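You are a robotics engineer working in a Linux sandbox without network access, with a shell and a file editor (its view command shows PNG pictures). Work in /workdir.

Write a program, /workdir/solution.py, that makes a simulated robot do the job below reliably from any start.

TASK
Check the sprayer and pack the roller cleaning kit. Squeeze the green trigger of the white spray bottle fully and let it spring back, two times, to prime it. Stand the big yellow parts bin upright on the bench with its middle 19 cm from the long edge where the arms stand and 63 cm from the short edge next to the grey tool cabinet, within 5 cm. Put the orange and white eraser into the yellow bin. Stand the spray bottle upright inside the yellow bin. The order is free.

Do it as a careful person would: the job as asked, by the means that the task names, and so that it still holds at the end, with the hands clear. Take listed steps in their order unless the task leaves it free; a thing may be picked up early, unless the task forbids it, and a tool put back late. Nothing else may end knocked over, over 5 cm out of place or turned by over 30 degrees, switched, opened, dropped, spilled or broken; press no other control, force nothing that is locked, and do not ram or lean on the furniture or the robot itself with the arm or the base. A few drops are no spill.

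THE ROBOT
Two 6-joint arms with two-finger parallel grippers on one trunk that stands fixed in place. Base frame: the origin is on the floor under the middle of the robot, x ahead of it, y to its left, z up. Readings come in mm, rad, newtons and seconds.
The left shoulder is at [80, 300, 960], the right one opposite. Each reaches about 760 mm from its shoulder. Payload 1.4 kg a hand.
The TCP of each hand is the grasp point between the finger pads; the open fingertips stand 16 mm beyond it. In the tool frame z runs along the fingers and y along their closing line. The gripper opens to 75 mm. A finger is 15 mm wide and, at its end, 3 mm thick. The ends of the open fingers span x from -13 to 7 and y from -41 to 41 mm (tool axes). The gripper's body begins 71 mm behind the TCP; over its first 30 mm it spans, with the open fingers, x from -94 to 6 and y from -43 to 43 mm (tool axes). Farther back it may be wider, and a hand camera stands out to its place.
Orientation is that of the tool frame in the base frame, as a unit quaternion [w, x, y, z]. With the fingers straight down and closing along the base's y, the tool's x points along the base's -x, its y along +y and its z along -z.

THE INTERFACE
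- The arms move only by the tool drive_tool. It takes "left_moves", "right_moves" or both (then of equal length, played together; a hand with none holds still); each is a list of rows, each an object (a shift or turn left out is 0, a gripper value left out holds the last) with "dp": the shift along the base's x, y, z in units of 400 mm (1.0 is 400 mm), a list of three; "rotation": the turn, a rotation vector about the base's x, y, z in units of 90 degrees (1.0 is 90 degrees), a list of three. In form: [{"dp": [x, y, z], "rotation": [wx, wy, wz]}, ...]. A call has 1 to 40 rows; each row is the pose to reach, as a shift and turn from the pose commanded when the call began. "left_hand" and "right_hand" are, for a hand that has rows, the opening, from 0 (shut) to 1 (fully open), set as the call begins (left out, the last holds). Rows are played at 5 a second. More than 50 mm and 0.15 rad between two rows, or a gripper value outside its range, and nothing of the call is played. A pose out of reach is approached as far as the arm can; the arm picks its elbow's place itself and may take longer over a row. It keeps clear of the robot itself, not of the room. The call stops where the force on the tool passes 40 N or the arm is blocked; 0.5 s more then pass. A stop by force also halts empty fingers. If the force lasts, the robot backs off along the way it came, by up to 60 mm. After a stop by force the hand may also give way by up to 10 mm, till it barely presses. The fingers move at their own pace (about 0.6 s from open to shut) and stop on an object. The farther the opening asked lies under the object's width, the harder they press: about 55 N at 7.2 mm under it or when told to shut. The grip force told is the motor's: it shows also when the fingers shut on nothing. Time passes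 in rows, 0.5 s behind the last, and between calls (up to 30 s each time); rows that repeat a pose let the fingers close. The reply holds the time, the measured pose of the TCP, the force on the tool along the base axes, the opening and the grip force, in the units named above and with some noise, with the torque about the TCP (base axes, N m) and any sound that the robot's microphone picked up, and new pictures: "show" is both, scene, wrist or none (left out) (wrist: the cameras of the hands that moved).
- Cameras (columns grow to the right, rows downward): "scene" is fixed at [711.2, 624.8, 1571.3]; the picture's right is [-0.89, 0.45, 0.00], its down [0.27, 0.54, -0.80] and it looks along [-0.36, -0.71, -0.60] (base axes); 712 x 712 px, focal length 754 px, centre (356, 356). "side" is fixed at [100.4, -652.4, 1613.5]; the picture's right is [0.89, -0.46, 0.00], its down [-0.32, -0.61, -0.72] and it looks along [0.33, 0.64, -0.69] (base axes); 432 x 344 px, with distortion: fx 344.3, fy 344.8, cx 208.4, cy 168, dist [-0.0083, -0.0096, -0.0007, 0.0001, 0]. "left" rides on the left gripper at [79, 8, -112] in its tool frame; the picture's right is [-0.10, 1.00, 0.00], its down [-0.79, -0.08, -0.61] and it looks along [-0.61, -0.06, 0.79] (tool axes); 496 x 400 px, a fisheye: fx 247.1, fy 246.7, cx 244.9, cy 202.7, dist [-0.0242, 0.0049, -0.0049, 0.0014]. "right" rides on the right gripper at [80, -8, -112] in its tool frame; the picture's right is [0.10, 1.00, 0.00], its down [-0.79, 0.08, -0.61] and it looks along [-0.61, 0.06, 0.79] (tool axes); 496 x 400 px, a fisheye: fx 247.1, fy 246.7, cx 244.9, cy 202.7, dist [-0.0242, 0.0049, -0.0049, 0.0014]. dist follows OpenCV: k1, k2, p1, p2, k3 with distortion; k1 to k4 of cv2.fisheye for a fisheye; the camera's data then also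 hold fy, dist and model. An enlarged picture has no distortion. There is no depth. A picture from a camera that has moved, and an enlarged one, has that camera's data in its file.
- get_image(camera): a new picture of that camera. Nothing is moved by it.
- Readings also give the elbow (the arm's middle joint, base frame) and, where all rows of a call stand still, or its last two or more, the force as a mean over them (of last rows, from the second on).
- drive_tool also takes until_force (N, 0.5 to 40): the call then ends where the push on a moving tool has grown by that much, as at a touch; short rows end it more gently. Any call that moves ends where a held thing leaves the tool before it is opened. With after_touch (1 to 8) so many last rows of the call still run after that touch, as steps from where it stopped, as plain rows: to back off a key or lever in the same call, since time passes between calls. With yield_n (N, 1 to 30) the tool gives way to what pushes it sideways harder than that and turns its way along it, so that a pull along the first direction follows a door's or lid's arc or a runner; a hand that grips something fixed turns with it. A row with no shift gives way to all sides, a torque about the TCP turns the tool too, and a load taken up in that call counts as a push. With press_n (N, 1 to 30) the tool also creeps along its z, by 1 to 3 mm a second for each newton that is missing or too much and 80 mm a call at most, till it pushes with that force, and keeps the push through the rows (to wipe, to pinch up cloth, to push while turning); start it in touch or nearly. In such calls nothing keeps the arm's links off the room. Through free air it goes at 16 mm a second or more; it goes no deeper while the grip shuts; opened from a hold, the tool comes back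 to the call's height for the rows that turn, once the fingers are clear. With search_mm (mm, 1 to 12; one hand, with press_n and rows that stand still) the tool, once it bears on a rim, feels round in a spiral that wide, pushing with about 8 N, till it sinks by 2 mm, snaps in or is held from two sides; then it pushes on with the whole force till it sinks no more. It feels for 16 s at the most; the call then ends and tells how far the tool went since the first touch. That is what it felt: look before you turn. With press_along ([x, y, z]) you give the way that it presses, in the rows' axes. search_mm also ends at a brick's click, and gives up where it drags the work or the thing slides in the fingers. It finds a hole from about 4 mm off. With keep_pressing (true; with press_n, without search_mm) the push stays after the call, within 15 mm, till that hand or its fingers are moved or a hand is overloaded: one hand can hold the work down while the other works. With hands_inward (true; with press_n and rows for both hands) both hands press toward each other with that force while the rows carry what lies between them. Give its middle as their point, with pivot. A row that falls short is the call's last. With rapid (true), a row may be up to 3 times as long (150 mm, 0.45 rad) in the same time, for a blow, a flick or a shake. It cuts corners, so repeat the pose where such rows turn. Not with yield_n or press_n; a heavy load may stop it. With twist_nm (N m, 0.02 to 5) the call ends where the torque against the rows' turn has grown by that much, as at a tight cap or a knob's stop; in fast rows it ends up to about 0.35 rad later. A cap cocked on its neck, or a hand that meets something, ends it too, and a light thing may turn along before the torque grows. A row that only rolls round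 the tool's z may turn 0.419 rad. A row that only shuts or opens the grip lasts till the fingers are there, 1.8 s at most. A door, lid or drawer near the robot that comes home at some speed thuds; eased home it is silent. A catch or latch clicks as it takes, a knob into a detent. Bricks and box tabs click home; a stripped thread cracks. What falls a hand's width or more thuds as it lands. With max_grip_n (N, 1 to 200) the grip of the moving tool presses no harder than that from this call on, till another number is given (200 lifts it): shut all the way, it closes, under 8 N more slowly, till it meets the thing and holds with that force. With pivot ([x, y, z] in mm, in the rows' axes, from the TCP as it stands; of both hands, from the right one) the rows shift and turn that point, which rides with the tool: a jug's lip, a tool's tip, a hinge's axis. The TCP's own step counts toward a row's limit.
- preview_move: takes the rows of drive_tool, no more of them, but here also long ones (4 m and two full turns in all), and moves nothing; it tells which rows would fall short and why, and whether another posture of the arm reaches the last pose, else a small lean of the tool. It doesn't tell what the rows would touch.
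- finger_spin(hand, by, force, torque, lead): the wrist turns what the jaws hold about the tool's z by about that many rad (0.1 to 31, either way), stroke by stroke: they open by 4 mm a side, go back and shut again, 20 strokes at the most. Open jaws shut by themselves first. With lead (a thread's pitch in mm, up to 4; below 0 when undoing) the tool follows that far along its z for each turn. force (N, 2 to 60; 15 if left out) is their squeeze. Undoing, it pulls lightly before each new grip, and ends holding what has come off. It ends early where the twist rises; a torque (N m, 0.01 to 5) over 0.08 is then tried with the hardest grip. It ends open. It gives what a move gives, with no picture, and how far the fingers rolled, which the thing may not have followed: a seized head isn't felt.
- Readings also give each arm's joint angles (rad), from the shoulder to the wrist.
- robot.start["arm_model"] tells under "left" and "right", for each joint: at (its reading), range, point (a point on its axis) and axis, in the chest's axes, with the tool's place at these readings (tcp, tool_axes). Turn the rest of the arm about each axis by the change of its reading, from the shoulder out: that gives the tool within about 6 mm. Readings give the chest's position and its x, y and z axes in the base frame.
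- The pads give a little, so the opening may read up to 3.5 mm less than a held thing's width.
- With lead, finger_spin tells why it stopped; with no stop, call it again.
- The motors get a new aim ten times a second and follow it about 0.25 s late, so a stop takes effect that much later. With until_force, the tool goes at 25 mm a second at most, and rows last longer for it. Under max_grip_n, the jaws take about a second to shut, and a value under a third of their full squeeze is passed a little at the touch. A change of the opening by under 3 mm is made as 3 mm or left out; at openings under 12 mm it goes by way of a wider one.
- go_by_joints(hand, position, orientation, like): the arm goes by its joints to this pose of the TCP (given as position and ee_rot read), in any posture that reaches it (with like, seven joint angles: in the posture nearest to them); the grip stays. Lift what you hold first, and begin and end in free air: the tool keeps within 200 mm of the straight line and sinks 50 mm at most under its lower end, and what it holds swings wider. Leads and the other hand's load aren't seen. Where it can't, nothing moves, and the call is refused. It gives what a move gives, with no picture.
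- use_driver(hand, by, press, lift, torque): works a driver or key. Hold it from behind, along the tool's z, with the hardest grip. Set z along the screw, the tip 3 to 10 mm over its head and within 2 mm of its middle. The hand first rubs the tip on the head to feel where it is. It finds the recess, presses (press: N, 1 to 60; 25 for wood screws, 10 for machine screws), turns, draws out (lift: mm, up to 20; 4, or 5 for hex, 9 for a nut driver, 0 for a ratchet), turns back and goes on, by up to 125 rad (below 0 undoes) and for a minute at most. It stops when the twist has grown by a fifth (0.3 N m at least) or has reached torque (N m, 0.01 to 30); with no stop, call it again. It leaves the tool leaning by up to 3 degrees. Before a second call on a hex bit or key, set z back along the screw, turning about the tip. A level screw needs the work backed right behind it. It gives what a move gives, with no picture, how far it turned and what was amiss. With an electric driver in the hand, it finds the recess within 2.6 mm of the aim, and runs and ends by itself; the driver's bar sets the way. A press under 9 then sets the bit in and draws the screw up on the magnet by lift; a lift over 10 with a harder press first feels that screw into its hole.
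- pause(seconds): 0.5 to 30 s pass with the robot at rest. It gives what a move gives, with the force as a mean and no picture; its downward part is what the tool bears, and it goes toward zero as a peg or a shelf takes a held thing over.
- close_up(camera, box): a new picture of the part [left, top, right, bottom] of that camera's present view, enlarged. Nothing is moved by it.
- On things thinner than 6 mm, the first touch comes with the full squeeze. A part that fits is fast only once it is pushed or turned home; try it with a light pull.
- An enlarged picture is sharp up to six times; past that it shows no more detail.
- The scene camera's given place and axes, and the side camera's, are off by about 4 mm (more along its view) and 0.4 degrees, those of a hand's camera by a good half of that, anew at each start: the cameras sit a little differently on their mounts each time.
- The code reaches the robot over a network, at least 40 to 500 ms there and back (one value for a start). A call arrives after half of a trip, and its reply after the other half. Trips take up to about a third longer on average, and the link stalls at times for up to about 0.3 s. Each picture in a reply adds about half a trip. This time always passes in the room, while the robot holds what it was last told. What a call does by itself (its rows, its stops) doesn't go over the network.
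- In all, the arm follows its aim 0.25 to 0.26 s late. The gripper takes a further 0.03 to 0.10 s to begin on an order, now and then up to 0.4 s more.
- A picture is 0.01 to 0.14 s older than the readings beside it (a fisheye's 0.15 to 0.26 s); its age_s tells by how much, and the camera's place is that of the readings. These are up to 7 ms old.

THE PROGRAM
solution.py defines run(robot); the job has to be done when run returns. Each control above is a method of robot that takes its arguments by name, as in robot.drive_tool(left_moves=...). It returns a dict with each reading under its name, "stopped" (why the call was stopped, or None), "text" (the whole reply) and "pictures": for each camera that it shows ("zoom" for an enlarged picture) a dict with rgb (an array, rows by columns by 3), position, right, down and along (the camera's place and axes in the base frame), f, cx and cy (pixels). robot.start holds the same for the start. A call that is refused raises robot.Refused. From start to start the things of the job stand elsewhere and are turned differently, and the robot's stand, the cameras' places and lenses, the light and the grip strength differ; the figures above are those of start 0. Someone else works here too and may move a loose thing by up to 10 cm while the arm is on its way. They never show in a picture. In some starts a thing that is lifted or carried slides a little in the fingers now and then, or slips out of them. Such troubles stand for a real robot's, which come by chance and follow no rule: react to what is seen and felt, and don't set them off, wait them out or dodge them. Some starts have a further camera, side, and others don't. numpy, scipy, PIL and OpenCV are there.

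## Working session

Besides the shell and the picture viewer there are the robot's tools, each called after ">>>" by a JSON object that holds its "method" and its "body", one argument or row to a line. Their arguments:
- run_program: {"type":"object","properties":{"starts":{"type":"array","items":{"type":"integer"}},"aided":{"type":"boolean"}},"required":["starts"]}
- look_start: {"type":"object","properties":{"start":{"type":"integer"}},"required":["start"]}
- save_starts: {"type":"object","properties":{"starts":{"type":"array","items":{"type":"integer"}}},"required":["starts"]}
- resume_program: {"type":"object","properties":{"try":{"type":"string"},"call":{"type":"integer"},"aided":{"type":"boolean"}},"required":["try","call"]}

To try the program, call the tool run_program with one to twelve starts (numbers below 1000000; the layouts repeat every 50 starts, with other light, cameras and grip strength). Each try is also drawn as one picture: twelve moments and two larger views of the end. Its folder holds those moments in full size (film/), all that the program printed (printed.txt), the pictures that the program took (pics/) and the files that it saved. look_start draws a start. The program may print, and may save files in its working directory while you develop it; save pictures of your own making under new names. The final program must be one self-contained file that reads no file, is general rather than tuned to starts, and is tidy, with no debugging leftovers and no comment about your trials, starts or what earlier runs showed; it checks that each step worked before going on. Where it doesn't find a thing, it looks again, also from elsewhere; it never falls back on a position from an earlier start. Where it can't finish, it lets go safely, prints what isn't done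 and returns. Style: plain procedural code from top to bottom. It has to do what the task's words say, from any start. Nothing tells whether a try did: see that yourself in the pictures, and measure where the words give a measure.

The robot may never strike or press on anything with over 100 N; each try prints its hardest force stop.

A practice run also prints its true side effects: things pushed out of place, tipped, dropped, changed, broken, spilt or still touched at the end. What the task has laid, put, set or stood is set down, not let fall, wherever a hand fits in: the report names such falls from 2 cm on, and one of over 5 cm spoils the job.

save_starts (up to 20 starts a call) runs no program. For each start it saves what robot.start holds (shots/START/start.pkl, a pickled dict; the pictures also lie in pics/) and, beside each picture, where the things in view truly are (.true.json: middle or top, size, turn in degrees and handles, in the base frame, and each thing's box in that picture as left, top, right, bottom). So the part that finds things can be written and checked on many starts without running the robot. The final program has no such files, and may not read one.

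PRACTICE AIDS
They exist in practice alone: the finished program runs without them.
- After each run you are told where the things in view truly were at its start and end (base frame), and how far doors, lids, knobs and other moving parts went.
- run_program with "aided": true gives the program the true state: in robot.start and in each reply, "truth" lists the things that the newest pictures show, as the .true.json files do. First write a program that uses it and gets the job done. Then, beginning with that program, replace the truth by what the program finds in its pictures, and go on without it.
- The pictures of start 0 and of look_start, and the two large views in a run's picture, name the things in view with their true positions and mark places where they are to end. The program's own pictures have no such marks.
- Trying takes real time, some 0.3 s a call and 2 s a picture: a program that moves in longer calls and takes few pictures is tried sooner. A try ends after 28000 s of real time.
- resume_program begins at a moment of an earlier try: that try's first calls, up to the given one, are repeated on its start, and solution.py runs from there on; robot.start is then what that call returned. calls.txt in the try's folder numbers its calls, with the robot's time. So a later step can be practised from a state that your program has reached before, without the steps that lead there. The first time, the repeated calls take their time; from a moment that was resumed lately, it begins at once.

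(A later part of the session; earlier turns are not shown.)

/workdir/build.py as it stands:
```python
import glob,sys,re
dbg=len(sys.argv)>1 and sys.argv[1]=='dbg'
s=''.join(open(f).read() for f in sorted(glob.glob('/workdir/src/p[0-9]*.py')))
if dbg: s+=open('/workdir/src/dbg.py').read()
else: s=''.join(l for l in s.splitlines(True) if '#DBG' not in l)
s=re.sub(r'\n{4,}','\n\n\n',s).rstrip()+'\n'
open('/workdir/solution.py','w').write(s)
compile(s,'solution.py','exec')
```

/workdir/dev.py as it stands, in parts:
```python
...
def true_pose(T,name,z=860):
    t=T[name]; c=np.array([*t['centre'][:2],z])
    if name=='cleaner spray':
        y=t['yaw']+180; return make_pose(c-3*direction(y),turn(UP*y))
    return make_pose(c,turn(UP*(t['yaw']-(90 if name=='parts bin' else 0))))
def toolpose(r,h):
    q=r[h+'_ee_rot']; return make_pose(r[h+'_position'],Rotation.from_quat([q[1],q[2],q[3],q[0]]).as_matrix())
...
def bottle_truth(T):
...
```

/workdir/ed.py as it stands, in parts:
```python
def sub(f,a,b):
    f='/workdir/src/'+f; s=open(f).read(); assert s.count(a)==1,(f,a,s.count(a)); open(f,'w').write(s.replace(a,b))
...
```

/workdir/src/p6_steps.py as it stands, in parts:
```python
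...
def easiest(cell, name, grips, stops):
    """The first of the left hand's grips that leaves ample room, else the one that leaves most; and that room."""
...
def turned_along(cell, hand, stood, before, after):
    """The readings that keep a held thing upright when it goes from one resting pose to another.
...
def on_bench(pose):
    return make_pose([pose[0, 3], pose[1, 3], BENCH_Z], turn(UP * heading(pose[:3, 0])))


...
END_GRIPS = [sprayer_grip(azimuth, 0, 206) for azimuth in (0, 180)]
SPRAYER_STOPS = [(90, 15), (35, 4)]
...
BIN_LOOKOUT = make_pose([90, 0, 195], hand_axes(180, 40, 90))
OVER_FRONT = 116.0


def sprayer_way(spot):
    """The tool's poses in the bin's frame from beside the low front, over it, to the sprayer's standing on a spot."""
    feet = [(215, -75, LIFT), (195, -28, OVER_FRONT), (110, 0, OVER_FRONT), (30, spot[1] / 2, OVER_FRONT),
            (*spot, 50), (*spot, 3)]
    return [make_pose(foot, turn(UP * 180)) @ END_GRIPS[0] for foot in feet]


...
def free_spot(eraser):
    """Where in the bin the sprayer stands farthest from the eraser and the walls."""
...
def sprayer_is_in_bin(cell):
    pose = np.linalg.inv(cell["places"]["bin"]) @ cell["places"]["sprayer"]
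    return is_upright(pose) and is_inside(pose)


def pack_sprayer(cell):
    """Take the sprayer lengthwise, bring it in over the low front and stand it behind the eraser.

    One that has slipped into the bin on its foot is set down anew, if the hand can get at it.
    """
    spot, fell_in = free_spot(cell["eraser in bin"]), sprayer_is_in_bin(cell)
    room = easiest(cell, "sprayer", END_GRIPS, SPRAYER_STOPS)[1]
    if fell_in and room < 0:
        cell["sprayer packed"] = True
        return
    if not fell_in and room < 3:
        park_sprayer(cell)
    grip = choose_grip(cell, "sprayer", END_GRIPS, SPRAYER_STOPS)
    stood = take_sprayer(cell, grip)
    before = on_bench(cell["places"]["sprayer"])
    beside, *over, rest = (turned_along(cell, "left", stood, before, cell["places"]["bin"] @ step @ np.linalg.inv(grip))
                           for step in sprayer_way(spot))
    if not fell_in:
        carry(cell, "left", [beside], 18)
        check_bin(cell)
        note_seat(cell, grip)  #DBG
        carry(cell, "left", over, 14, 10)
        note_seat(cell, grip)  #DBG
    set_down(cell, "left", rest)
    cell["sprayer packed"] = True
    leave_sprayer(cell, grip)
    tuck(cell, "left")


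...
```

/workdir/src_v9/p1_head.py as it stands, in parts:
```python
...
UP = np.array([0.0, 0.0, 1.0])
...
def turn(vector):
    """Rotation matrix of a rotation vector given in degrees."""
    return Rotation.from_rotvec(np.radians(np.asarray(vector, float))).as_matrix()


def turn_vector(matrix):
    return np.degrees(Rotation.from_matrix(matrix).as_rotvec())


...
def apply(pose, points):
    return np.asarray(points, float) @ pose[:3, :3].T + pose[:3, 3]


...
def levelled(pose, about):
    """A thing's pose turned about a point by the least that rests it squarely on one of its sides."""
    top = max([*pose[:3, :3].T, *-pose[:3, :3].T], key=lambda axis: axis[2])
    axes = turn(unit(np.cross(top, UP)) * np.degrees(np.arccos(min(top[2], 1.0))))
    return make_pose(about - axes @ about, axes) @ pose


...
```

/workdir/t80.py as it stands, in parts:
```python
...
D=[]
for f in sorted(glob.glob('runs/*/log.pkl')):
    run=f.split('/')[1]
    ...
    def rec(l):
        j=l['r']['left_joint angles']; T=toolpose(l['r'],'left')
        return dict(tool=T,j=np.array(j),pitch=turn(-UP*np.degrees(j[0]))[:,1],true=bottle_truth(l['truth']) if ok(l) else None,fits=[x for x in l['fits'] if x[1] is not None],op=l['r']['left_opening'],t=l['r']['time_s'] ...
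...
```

>>> {"method": "run_program", "body": {
  "starts": [2031,2014,275,69,24],
  "aided": true
}}

```text
start 2031: the program ran to its end; ended at 281 s after 159 calls; force stops 0; side effects: none; picture: runs/037_start2031/film.png
truly, at the start (base frame, mm): cleaner spray trigger middle [593.0, 142.0, 1085.0], turned to -0.0 degrees (shut 0.0, open 20.0); parts bin middle [480.0, -220.0, 922.0], turned -90.0 degrees; workbench front strip top [460.0, 200.0, 860.0], turned -90.0 degrees; eraser middle [468.0, 209.0, 866.0], turned 52.0 degrees; cleaner spray middle [577.0, 175.0, 995.0], turned 116.0 degrees; small hex key middle [641.0, -181.0, 861.0], turned -75.0 degrees; blue disc right wing middle [645.0, -151.0, 861.0], turned to -0.0 degrees (shut 0.0, open 50.0); blue scoring disc middle [651.0, -118.0, 861.0], turned -50.0 degrees; blue disc right tip middle [669.0, -160.0, 861.0], turned to -0.0 degrees (shut 0.0, open 50.0); yellow disc left tip middle [630.0, -384.0, 861.0], turned to -0.0 degrees (shut 0.0, open 50.0); yellow disc left wing middle [626.0, -409.0, 861.0], turned to -0.0 degrees (shut 0.0, open 50.0); yellow disc right tip middle [655.0, -375.0, 861.0], turned to -0.0 degrees (shut 0.0, open 50.0); blue disc left tip middle [689.0, -144.0, 861.0], turned to -0.0 degrees (shut 0.0, open 50.0); tommy bar middle [695.0, -270.0, 863.0], turned 8.0 degrees; blue disc left wing middle [685.0, -119.0, 861.0], turned to -0.0 degrees (shut 0.0, open 50.0); light test card middle [635.0, 530.0, 860.0], its own corners [[608.0, 573.0, 860.0], [614.0, 483.0, 860.0], [662.0, 487.0, 860.0], [656.0, 577.0, 860.0]], 100% lying open
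truly, at the end (base frame, mm): cleaner spray trigger middle [580.0, -60.0, 1089.0], turned to -0.0 degrees (shut 0.0, open 20.0); parts bin middle [523.0, -36.0, 922.0], turned -129.0 degrees; workbench front strip top [460.0, 200.0, 860.0], turned -90.0 degrees; eraser middle [475.0, 5.0, 870.0], turned -38.0 degrees; cleaner spray middle [550.0, -40.0, 999.0], turned 146.0 degrees; small hex key middle [641.0, -181.0, 861.0], turned -75.0 degrees; blue disc right wing middle [645.0, -151.0, 861.0], turned to -0.0 degrees (shut 0.0, open 50.0); yellow disc left tip middle [630.0, -384.0, 861.0], turned to -0.0 degrees (shut 0.0, open 50.0); blue scoring disc middle [651.0, -118.0, 861.0], turned -50.0 degrees; yellow disc left wing middle [626.0, -409.0, 861.0], turned to -0.0 degrees (shut 0.0, open 50.0); blue disc right tip middle [669.0, -160.0, 861.0], turned to -0.0 degrees (shut 0.0, open 50.0)
truly, parts that move: cleaner spray trigger turns from 0 (shut) to 20 (open) degrees: -0 at the start, -0 to 20 on the way, -0 at the end; blue disc right wing turns from 0 (shut) to 50 (open) degrees: -0 at the start, -0 to -0 on the way, -0 at the end; blue disc right tip turns from 0 (shut) to 50 (open) degrees: -0 at the start, -0 to -0 on the way, -0 at the end; yellow disc left tip turns from 0 (shut) to 50 (open) degrees: -0 at the start, -0 to -0 on the way, -0 at the end; yellow disc left wing turns from 0 (shut) to 50 (open) degrees: -0 at the start, -0 to -0 on the way, -0 at the end; yellow disc right tip turns from 0 (shut) to 50 (open) degrees: -0 at the start, -0 to -0 on the way, -0 at the end; blue disc left tip turns from 0 (shut) to 50 (open) degrees: -0 at the start, -0 to -0 on the way, -0 at the end; blue disc left wing turns from 0 (shut) to 50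 (open) degrees: -0 at the start, -0 to -0 on the way, -0 at the end
Done: the sprayer is primed and stands, with the eraser, in the bin at its place.

start 2014: the program ran to its end; ended at 264 s after 157 calls; force stops 0; side effects: none; picture: runs/037_start2014/film.png
truly, at the start (base frame, mm): cleaner spray trigger middle [593.0, 95.0, 1085.0], turned to -0.0 degrees (shut 0.0, open 20.0); parts bin middle [530.0, -270.0, 922.0], turned -90.0 degrees; workbench front strip top [510.0, 150.0, 860.0], turned -90.0 degrees; eraser middle [404.0, 253.0, 866.0], turned -56.0 degrees; cleaner spray middle [624.0, 115.0, 995.0], turned 32.0 degrees; small hex key middle [691.0, -231.0, 861.0], turned -75.0 degrees; yellow disc left tip middle [680.0, -434.0, 861.0], turned to -0.0 degrees (shut 0.0, open 50.0); blue disc right wing middle [695.0, -201.0, 861.0], turned to -0.0 degrees (shut 0.0, open 50.0); yellow disc left wing middle [676.0, -459.0, 861.0], turned to -0.0 degrees (shut 0.0, open 50.0); light test card middle [685.0, 480.0, 860.0], its own corners [[658.0, 523.0, 860.0], [664.0, 433.0, 860.0], [712.0, 437.0, 860.0], [706.0, 527.0, 860.0]], 100% lying open; blue scoring disc middle [701.0, -168.0, 861.0], turned -50.0 degrees; yellow disc right tip middle [705.0, -425.0, 861.0], turned to -0.0 degrees (shut 0.0, open 50.0); blue disc right tip middle [719.0, -210.0, 861.0], turned to -0.0 degrees (shut 0.0, open 50.0); yellow scoring disc middle [707.0, -470.0, 861.0], turned 110.0 degrees; tommy bar middle [745.0, -320.0, 863.0], turned 8.0 degrees; yellow disc right wing middle [724.0, -441.0, 861.0], turned to -0.0 degrees (shut 0.0, open 50.0)
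truly, at the end (base frame, mm): cleaner spray trigger middle [580.0, -70.0, 1089.0], turned to -0.0 degrees (shut 0.0, open 20.0); parts bin middle [561.0, -62.0, 922.0], turned -126.0 degrees; workbench front strip top [510.0, 150.0, 860.0], turned -90.0 degrees; eraser middle [511.0, -27.0, 870.0], turned -35.0 degrees; cleaner spray middle [609.0, -92.0, 999.0], turned -37.0 degrees
truly, parts that move: cleaner spray trigger turns from 0 (shut) to 20 (open) degrees: -0 at the start, -0 to 20 on the way, -0 at the end; yellow disc left tip turns from 0 (shut) to 50 (open) degrees: -0 at the start, -0 to -0 on the way, -0 at the end; blue disc right wing turns from 0 (shut) to 50 (open) degrees: -0 at the start, -0 to -0 on the way, -0 at the end; yellow disc left wing turns from 0 (shut) to 50 (open) degrees: -0 at the start, -0 to -0 on the way, -0 at the end; yellow disc right tip turns from 0 (shut) to 50 (open) degrees: -0 at the start, -0 to -0 on the way, -0 at the end; blue disc right tip turns from 0 (shut) to 50 (open) degrees: -0 at the start, -0 to -0 on the way, -0 at the end; yellow disc right wing turns from 0 (shut) to 50 (open) degrees: -0 at the start, -0 to -0 on the way, -0 at the end; blue disc left tip turns from 0 (shut) to 50 (open) degrees: -0 at the start, -0 to -0 on the way, -0 at the end
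Done: the sprayer is primed and stands, with the eraser, in the bin at its place.

start 275: the program ran to its end; ended at 321 s after 179 calls; force stops 0; side effects: none; picture: runs/037_start275/film.png
truly, at the start (base frame, mm): cleaner spray trigger middle [461.0, 257.0, 1085.0], turned to -0.0 degrees (shut 0.0, open 20.0); parts bin middle [440.0, -283.0, 922.0], turned -1.0 degrees; workbench front strip top [460.0, 200.0, 860.0], turned -90.0 degrees; eraser middle [505.0, 189.0, 866.0], turned 152.0 degrees; cleaner spray middle [480.0, 288.0, 995.0], turned 58.0 degrees; yellow disc left tip middle [630.0, -384.0, 861.0], turned to -0.0 degrees (shut 0.0, open 50.0); yellow disc left wing middle [626.0, -409.0, 861.0], turned to -0.0 degrees (shut 0.0, open 50.0); small hex key middle [641.0, -181.0, 861.0], turned -75.0 degrees; yellow disc right tip middle [655.0, -375.0, 861.0], turned to -0.0 degrees (shut 0.0, open 50.0); yellow scoring disc middle [657.0, -420.0, 861.0], turned 110.0 degrees; blue disc right wing middle [645.0, -151.0, 861.0], turned to -0.0 degrees (shut 0.0, open 50.0); yellow disc right wing middle [674.0, -391.0, 861.0], turned to -0.0 degrees (shut 0.0, open 50.0); tommy bar middle [695.0, -270.0, 863.0], turned 8.0 degrees; blue disc right tip middle [669.0, -160.0, 861.0], turned to -0.0 degrees (shut 0.0, open 50.0); blue scoring disc middle [651.0, -118.0, 861.0], turned -50.0 degrees; blue disc left tip middle [689.0, -144.0, 861.0], turned to -0.0 degrees (shut 0.0, open 50.0)
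truly, at the end (base frame, mm): cleaner spray trigger middle [521.0, -48.0, 1089.0], turned to -0.0 degrees (shut 0.0, open 20.0); parts bin middle [510.0, -27.0, 922.0], turned -113.0 degrees; workbench front strip top [460.0, 200.0, 860.0], turned -90.0 degrees; eraser middle [452.0, -2.0, 870.0], turned 156.0 degrees; cleaner spray middle [555.0, -62.0, 999.0], turned -24.0 degrees; small hex key middle [641.0, -181.0, 861.0], turned -75.0 degrees; blue disc right wing middle [645.0, -151.0, 861.0], turned to -0.0 degrees (shut 0.0, open 50.0); yellow disc left tip middle [630.0, -384.0, 861.0], turned to -0.0 degrees (shut 0.0, open 50.0); blue scoring disc middle [651.0, -118.0, 861.0], turned -50.0 degrees; yellow disc left wing middle [626.0, -409.0, 861.0], turned to -0.0 degrees (shut 0.0, open 50.0); blue disc right tip middle [669.0, -160.0, 861.0], turned to -0.0 degrees (shut 0.0, open 50.0)
truly, parts that move: cleaner spray trigger turns from 0 (shut) to 20 (open) degrees: -0 at the start, -0 to 20 on the way, -0 at the end; yellow disc left tip turns from 0 (shut) to 50 (open) degrees: -0 at the start, -0 to -0 on the way, -0 at the end; yellow disc left wing turns from 0 (shut) to 50 (open) degrees: -0 at the start, -0 to -0 on the way, -0 at the end; yellow disc right tip turns from 0 (shut) to 50 (open) degrees: -0 at the start, -0 to -0 on the way, -0 at the end; blue disc right wing turns from 0 (shut) to 50 (open) degrees: -0 at the start, -0 to -0 on the way, -0 at the end; yellow disc right wing turns from 0 (shut) to 50 (open) degrees: -0 at the start, -0 to -0 on the way, -0 at the end; blue disc right tip turns from 0 (shut) to 50 (open) degrees: -0 at the start, -0 to -0 on the way, -0 at the end; blue disc left tip turns from 0 (shut)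 to 50 (open) degrees: -0 at the start, -0 to -0 on the way, -0 at the end
Done: the sprayer is primed and stands, with the eraser, in the bin at its place.

start 69: the program ran to its end; ended at 329 s after 196 calls; force stops 0; side effects: none; picture: runs/037_start69/film.png
truly, at the start (base frame, mm): cleaner spray trigger middle [535.0, 331.0, 1085.0], turned to -0.0 degrees (shut 0.0, open 20.0); parts bin middle [530.0, -243.0, 922.0], turned 0.0 degrees; workbench front strip top [460.0, 200.0, 860.0], turned -90.0 degrees; eraser middle [382.0, 279.0, 866.0], turned 138.0 degrees; cleaner spray middle [500.0, 319.0, 995.0], turned -161.0 degrees; yellow disc left tip middle [630.0, -384.0, 861.0], turned to -0.0 degrees (shut 0.0, open 50.0); yellow disc left wing middle [626.0, -409.0, 861.0], turned to -0.0 degrees (shut 0.0, open 50.0); small hex key middle [641.0, -181.0, 861.0], turned -75.0 degrees; yellow disc right tip middle [655.0, -375.0, 861.0], turned to -0.0 degrees (shut 0.0, open 50.0); blue disc right wing middle [645.0, -151.0, 861.0], turned to -0.0 degrees (shut 0.0, open 50.0); yellow scoring disc middle [657.0, -420.0, 861.0], turned 110.0 degrees; yellow disc right wing middle [674.0, -391.0, 861.0], turned to -0.0 degrees (shut 0.0, open 50.0); blue disc right tip middle [669.0, -160.0, 861.0], turned to -0.0 degrees (shut 0.0, open 50.0); blue scoring disc middle [651.0, -118.0, 861.0], turned -50.0 degrees; tommy bar middle [695.0, -270.0, 863.0], turned 8.0 degrees; light test card middle [635.0, 530.0, 860.0], its own corners [[608.0, 573.0, 860.0], [614.0, 483.0, 860.0], [662.0, 487.0, 860.0], [656.0, 577.0, 860.0]], 100% lying open
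truly, at the end (base frame, mm): cleaner spray trigger middle [606.0, -37.0, 1089.0], turned to -0.0 degrees (shut 0.0, open 20.0); parts bin middle [537.0, -29.0, 922.0], turned -110.0 degrees; workbench front strip top [460.0, 200.0, 860.0], turned -90.0 degrees; eraser middle [480.0, -8.0, 870.0], turned 160.0 degrees; cleaner spray middle [570.0, -28.0, 999.0], turned 166.0 degrees; small hex key middle [641.0, -181.0, 861.0], turned -75.0 degrees; blue disc right wing middle [645.0, -151.0, 861.0], turned to -0.0 degrees (shut 0.0, open 50.0); yellow disc left tip middle [630.0, -384.0, 861.0], turned to -0.0 degrees (shut 0.0, open 50.0); blue scoring disc middle [651.0, -118.0, 861.0], turned -50.0 degrees; yellow disc left wing middle [626.0, -409.0, 861.0], turned to -0.0 degrees (shut 0.0, open 50.0); blue disc right tip middle [669.0, -160.0, 861.0], turned to -0.0 degrees (shut 0.0, open 50.0); yellow disc right tip middle [655.0, -375.0, 861.0], turned to -0.0 degrees (shut 0.0, open 50.0)
truly, parts that move: cleaner spray trigger turns from 0 (shut) to 20 (open) degrees: -0 at the start, -0 to 20 on the way, -0 at the end; yellow disc left tip turns from 0 (shut) to 50 (open) degrees: -0 at the start, -0 to -0 on the way, -0 at the end; yellow disc left wing turns from 0 (shut) to 50 (open) degrees: -0 at the start, -0 to -0 on the way, -0 at the end; yellow disc right tip turns from 0 (shut) to 50 (open) degrees: -0 at the start, -0 to -0 on the way, -0 at the end; blue disc right wing turns from 0 (shut) to 50 (open) degrees: -0 at the start, -0 to -0 on the way, -0 at the end; yellow disc right wing turns from 0 (shut) to 50 (open) degrees: -0 at the start, -0 to -0 on the way, -0 at the end; blue disc right tip turns from 0 (shut) to 50 (open) degrees: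 -0 at the start, -0 to -0 on the way, -0 at the end; blue disc left tip turns from 0 (shut) to 50 (open) degrees: -0 at the start, -0 to -0 on the way, -0 at the end
Trouble: the left arm was stopped in row 18 (left hand): the held thing left the tool; the commanded pose is now the measured one.
Done: the sprayer is primed and stands, with the eraser, in the bin at its place.

start 24: the program ran to its end; ended at 436 s after 222 calls; force stops 0; side effects: none; picture: runs/037_start24/film.png
truly, at the start (base frame, mm): cleaner spray trigger middle [463.0, 239.0, 1085.0], turned to -0.0 degrees (shut 0.0, open 20.0); parts bin middle [504.0, -279.0, 922.0], turned 90.0 degrees; workbench front strip top [460.0, 150.0, 860.0], turned -90.0 degrees; eraser middle [429.0, 135.0, 866.0], turned 35.0 degrees; cleaner spray middle [426.0, 245.0, 995.0], turned 172.0 degrees; light test card middle [635.0, 480.0, 860.0], its own corners [[608.0, 523.0, 860.0], [614.0, 433.0, 860.0], [662.0, 437.0, 860.0], [656.0, 527.0, 860.0]], 100% lying open; left anvil wheel middle [800.0, 290.0, 912.0], turned to -0.0 degrees (shut 0.0, open 360.0); medium test card middle [635.0, 590.0, 860.0], its own corners [[616.0, 637.0, 860.0], [606.0, 548.0, 860.0], [654.0, 543.0, 860.0], [664.0, 632.0, 860.0]], 100% lying open; plain shaft middle [800.0, 150.0, 912.0], turned to -0.0 degrees (shut 0.0, open 360.0); grooved roller middle [800.0, 142.0, 912.0], turned to -0.0 degrees (shut 0.0, open 360.0); roller sleeve middle [800.0, 141.0, 912.0], slid to 0.0 (shut 0.0, open 55.0); bone folder middle [724.0, 575.0, 863.0], turned -78.0 degrees; left feed wheel middle [868.0, 284.0, 912.0], turned to -0.0 degrees (shut 0.0, open 360.0); left wheel carriage middle [872.0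, 291.0, 915.0], slid to 0.0 (shut -30.0, open 22.0); red disc left wing middle [843.0, 150.0, 918.0], turned to -0.0 degrees (shut 0.0, open 50.0); lock nut middle [868.0, 171.0, 908.0], turned -52.0 degrees
truly, at the end (base frame, mm): cleaner spray trigger middle [590.0, -108.0, 1089.0], turned to -0.0 degrees (shut 0.0, open 20.0); parts bin middle [520.0, -77.0, 922.0], turned -126.0 degrees; workbench front strip top [460.0, 150.0, 860.0], turned -90.0 degrees; eraser middle [469.0, -41.0, 870.0], turned -36.0 degrees; cleaner spray middle [556.0, -93.0, 999.0], turned 154.0 degrees; small hex key middle [641.0, -231.0, 861.0], turned -75.0 degrees; blue disc right wing middle [645.0, -201.0, 861.0], turned to -0.0 degrees (shut 0.0, open 50.0); blue scoring disc middle [651.0, -168.0, 861.0], turned -50.0 degrees; blue disc right tip middle [669.0, -210.0, 861.0], turned to -0.0 degrees (shut 0.0, open 50.0); yellow disc left tip middle [630.0, -434.0, 861.0], turned to -0.0 degrees (shut 0.0, open 50.0)
truly, parts that move: cleaner spray trigger turns from 0 (shut) to 20 (open) degrees: -0 at the start, -0 to 20 on the way, -0 at the end; left anvil wheel turns from 0 (shut) to 360 (open) degrees: -0 at the start, -0 to -0 on the way, -0 at the end; plain shaft turns from 0 (shut) to 360 (open) degrees: -0 at the start, -0 to -0 on the way, -0 at the end; grooved roller turns from 0 (shut) to 360 (open) degrees: -0 at the start, -0 to -0 on the way, -0 at the end; roller sleeve slides from 0 (shut) to 55 (open) mm: 0 at the start, 0 to 0 on the way, 0 at the end; left feed wheel turns from 0 (shut) to 360 (open) degrees: -0 at the start, -0 to -0 on the way, -0 at the end; left wheel carriage slides from -30 (shut) to 22 (open) mm: 0 at the start, 0 to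 0 on the way, 0 at the end; red disc left wing turns from 0 (shut) to 50 (open) degrees: -0 at the start, -0 to -0 on the way, -0 at the end
Trouble: the eraser is not where it was seen.
Trouble: the right arm was stopped in row 7 (right hand): the held thing left the tool; the commanded pose is now the measured one.
Trouble: the left arm was stopped in row 7 (left hand): the held thing left the tool; the commanded pose is now the measured one.
Done: the sprayer is primed and stands, with the eraser, in the bin at its place.
```

```bash
cd /workdir && python3 build.py && for d in runs/037_*; do echo == $d; grep "REST\|TROUBLE" $d/dbg.txt | cut -c1-110; done
```

```text
== runs/037_start2014
  #22 REST [ 1.   0.8 -1.1] T [597, 417] y58.0 t1 z859.0
  #36 REST [ 0.2 -1.   4.2] T [562, -62] y-126.0 t0 z860.0
  #42 REST [ 0.3 -0.5  1.3] T [511, -26] y-35.0 t1 z867.0
  #55 REST [-1.9 -1.  13.6] T [605, -93] y-37.0 t2 z863.0
== runs/037_start2031
  #25 REST [-0.5  0.2  2.1] T [508, 492] y156.0 t2 z860.0
  #39 REST [ 5.8 -0.5  8.3] T [524, -35] y-129.0 t3 z860.0
  #45 REST [ 1.9 -1.8  3.1] T [478, 3] y-39.0 t1 z864.0
  #58 REST [-1.4 -1.6 -8. ] T [549, -37] y146.0 t1 z863.0
== runs/037_start24
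  #21 REST [ 0.4 -1.4  1.1] T [508, 564] y170.0 t1 z860.0
TROUBLE the eraser is not where it was seen
  #42 REST [-0.4  0.8  3.8] T [473, -194] y158.0 t1 z860.0
TROUBLE the right arm was stopped in row 7 (right hand): the held thing left the tool; the commanded pose is n
  #49 REST [10.3  3.8 26.7] T [520, -77] y-126.0 t0 z860.0
  #56 REST [-0.1 -1.6  3.9] T [469, -42] y-36.0 t0 z864.0
TROUBLE the left arm was stopped in row 7 (left hand): the held thing left the tool; the commanded pose is now
  #76 REST [-1.6 -1.6 22.9] T [554, -91] y154.0 t1 z864.0
== runs/037_start275
  #23 REST [-0.   0.2 -3.8] T [551, 480] y70.0 t0 z860.0
  #39 REST [-5.1 -2.2 -0.6] T [457, -257] y-64.0 t0 z860.0
  #42 REST [-1.8 -1.3 -0.7] T [510, -27] y-113.0 t0 z860.0
  #48 REST [-0.  -1.9  1.7] T [452, -3] y156.0 t1 z864.0
  #61 REST [-1.5 -0.6 25.7] T [553, -60] y-24.0 t1 z863.0
== runs/037_start69
  #22 REST [-0.4  1.2  3.8] T [524, 493] y-110.0 t3 z860.0
  #37 REST [-0.6 -4.2 -1.2] T [467, -251] y-61.0 t0 z860.0
  #41 REST [11.1 -0.5  7.3] T [536, -28] y-110.0 t1 z860.0
  #47 REST [ 0.5 -1.9  4. ] T [482, -8] y160.0 t1 z864.0
TROUBLE the left arm was stopped in row 18 (left hand): the held thing left the tool; the commanded pose is no
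  #68 REST [-0.7 -1.2  4.4] T [567, -28] y166.0 t1 z864.0
```

```bash
cd /workdir && grep -n "free spot" src/p6_steps.py; grep -h "free spot\|in bin frame" runs/037_start2031/dbg.txt; cat > t83.py <<'E'
from dev import *
import re
R=[]
for f in sorted(glob.glob('runs/*/log.pkl')):
    run=f.split('/')[1]
    if int(run[:3])<12: continue
    txt=open(f.replace('log.pkl','dbg.txt')).read()
    L=pickle.load(open(f,'rb'))
    held=[k for k,l in enumerate(L) if l['name']=='left' and l.get('loads',{}).get('left',0)>3 and 'cleaner spray trigger' in l['seen'] and 'cleaner spray' in l['seen']]
    if not held: continue
    l=L[held[-1]]; T=l['truth']
    if 'parts bin' not in T: continue
    B=true_pose(T,'parts bin'); S=bottle_truth(T); collar=apply(np.linalg.inv(B),apply(S,[0,0,206]))
    if abs(collar[0])>100 or abs(collar[1])>70 or collar[2]>290: continue
    binfits=[(k,x) for k in range(held[-1]) for x in L[k]['fits'] if L[k]['name']=='left' and x[0]=='bin' and x[1] is not None]
    if not binfits: continue
    k,x=binfits[-1]; tool=toolpose(L[k]['r'],'left'); Bs=on_bench(levelled(x[1],tool[:3,3]))
    readc=apply(np.linalg.inv(Bs),apply(toolpose(l['r'],'left'),[0,0,6]))
    ds=[]
    for b in L[:held[-1]]:
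        if b['name']=='left' and b.get('loads',{}).get('left',0)==0 and b['fits'] and b['fits'][-1][1] is not None and b['fits'][-1][2]>0.7:
            p=b['fits'][-1][1]; ax=turn(-UP*np.degrees(b['r']['left_joint angles'][0]))[:,1]
            ds.append(turn_vector(levelled(p,np.zeros(3))[:3,:3]@p[:3,:3].T)@ax)
    R.append((int(run.split('start')[1]),np.mean(ds),*(collar-readc)[:2]))
R=np.array(R); R=R[np.abs(R[:,2])<40]
print(len(R)); c=np.polyfit(R[:,1],R[:,2],1); res=R[:,2]-np.polyval(c,R[:,1])
print('along: mean %.1f sd %.1f; fit'%(R[:,2].mean(),R[:,2].std()),c,'res sd %.1f max %.1f'%(res.std(),np.abs(res).max()),'lateral mean %.1f sd %.1f'%(R[:,3].mean(),R[:,3].std()), np.polyfit(R[:,1],R[:,3],1))
print(' | '.join('%d %.1f: %.0f %.0f'%tuple(r) for r in R[np.argsort(R[:,1])]))
E
python3 t83.py
```

```text
570:    note('free spot', spots[int(np.argmax(gaps))], max(gaps))  #DBG
eraser in bin frame raw [59.6  2.   3.7] -178.19288461635225
eraser in bin frame [59.5  2.1  3.5] -178.19288461635225 T [59.5 -2. ]
free spot (-34, -16) 13.146089060212383
47
along: mean -2.8 sd 9.8; fit [-3.3 -0.8] res sd 4.3 max 10.7 lateral mean 7.0 sd 4.7 [1.  6.4]
2031 -4.9: 18 1 | 2031 -4.8: 17 1 | 281 -4.4: 15 -2 | 69 -2.4: 11 4 | 69 -2.3: 12 2 | 46 -1.7: 4 5 | 66 -1.7: 3 5 | 96 -1.5: 4 11 | 73 -1.5: 9 8 | 1 -1.4: 6 5 | 68 -1.2: 6 7 | 266 -1.1: 7 5 | 63 -1.0: 2 7 | 112 -0.9: -6 0 | 62 -0.7: 4 5 | 262 -0.7: 3 6 | 212 -0.5: 6 4 | 65 -0.5: 2 17 | 29 -0.4: -6 7 | 24 -0.1: 5 2 | 102 0.1: -8 -2 | 24 0.1: 4 3 | 2 0.2: -10 2 | 277 0.6: 3 8 | 11 0.7: -12 5 | 158 0.8: -6 10 | 60 0.8: -6 11 | 93 1.0: -9 11 | 43 1.1: -4 14 | 61 1.2: -12 7 | 70 1.3: -4 7 | 106 1.3: -8 10 | 59 1.4: -4 5 | 256 1.4: -9 11 | 111 1.5: -11 8 | 109 1.5: -3 9 | 120 1.9: -5 4 | 20 2.1: -12 2 | 3 2.3: -8 17 | 100 2.7: -11 8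 | 67 3.1: -15 7 | 117 3.1: -12 6 | 14 5.6: -15 9 | 2014 5.9: -22 8 | 64 5.9: -10 15 | 275 6.6: -21 18 | 275 6.7: -21 13
```

```bash
cd /workdir && python3 - <<'E'
from ed import *
sub('p6_steps.py','''OVER_FRONT = 116.0
''','''OVER_FRONT = 116.0
REACH_PER_DROOP = 3.3  # mm a degree, by which a level hand gets farther than a dipped one that is read alike
''')
sub('p6_steps.py','''    spot, fell_in = free_spot(cell["eraser in bin"]), sprayer_is_in_bin(cell)
    room = easiest(cell, "sprayer", END_GRIPS, SPRAYER_STOPS)[1]
''','''    fell_in, room = sprayer_is_in_bin(cell), easiest(cell, "sprayer", END_GRIPS, SPRAYER_STOPS)[1]
''')
sub('p6_steps.py','''    before = on_bench(cell["places"]["sprayer"])
    beside, *over, rest = (turned_along(cell, "left", stood, before, cell["places"]["bin"] @ step @ np.linalg.inv(grip))
                           for step in sprayer_way(spot))
''','''    before, (x, y) = on_bench(cell["places"]["sprayer"]), free_spot(cell["eraser in bin"])
    way = sprayer_way((x + REACH_PER_DROOP * np.mean(cell["droops"]["left"]), y))
    beside, *over, rest = (turned_along(cell, "left", stood, before, cell["places"]["bin"] @ step @ np.linalg.inv(grip))
                           for step in way)
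''')
E
python3 build.py && awk 'length>120' solution.py; sed -n '/^def pack_sprayer/,/^def check_packing/p' solution.py; cp solution.py final_v5.py; rm -rf src_v10; cp -r src src_v10; md5sum solution.py
cat > lint.py <<'E'
import ast,builtins
t=ast.parse(open('solution.py').read()); names=[]
for n in t.body:
    if isinstance(n,(ast.FunctionDef,ast.ClassDef)): names.append(n.name)
    elif isinstance(n,ast.Assign): names+=[x.id for x in n.targets if isinstance(x,ast.Name)]
used={n.id for n in ast.walk(t) if isinstance(n,ast.Name) and isinstance(n.ctx,ast.Load)}
print('unused top:',[n for n in names if n not in used])
for f in t.body:
    if isinstance(f,ast.FunctionDef):
        st={n.id for n in ast.walk(f) if isinstance(n,ast.Name) and isinstance(n.ctx,ast.Store)}|{a.arg for g in ast.walk(f) if isinstance(g,(ast.FunctionDef,ast.Lambda)) for a in g.args.args+([g.args.vararg] if g.args.vararg else [])}|{g.name for g in ast.walk(f) if isinstance(g,ast.FunctionDef)}|{h.name for h in ast.walk(f) if isinstance(h,ast.ExceptHandler) and h.name}
        ld={n.id for n in ast.walk(f) if isinstance(n,ast.Name) and isinstance(n.ctx,ast.Load)}
        if st-ld-{'_',f.name}: print('unused local',f.name,st-ld-{'_',f.name})
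        und=ld-st-set(names)-set(dir(builtins))-{'np','cv2','itertools','ConvexHull','Rotation'}
        if und: print('undefined',f.name,und)
E
python3 lint.py; grep -c -i "DBG\|note(" solution.py
```

```text
def pack_sprayer(cell):
    """Take the sprayer lengthwise, bring it in over the low front and stand it behind the eraser.

    One that has slipped into the bin on its foot is set down anew, if the hand can get at it.
    """
    fell_in, room = sprayer_is_in_bin(cell), easiest(cell, "sprayer", END_GRIPS, SPRAYER_STOPS)[1]
    if fell_in and room < 0:
        cell["sprayer packed"] = True
        return
    if not fell_in and room < 3:
        park_sprayer(cell)
    grip = choose_grip(cell, "sprayer", END_GRIPS, SPRAYER_STOPS)
    stood = take_sprayer(cell, grip)
    before, (x, y) = on_bench(cell["places"]["sprayer"]), free_spot(cell["eraser in bin"])
    way = sprayer_way((x + REACH_PER_DROOP * np.mean(cell["droops"]["left"]), y))
    beside, *over, rest = (turned_along(cell, "left", stood, before, cell["places"]["bin"] @ step @ np.linalg.inv(grip))
                           for step in way)
    if not fell_in:
        carry(cell, "left", [beside], 18)
        check_bin(cell)
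        carry(cell, "left", over, 14, 10)
    set_down(cell, "left", rest)
    cell["sprayer packed"] = True
    leave_sprayer(cell, grip)
    tuck(cell, "left")


def check_packing(cell):
0047e5f32173807a9150a11d86a34ea4  solution.py
unused top: ['run']
0
```

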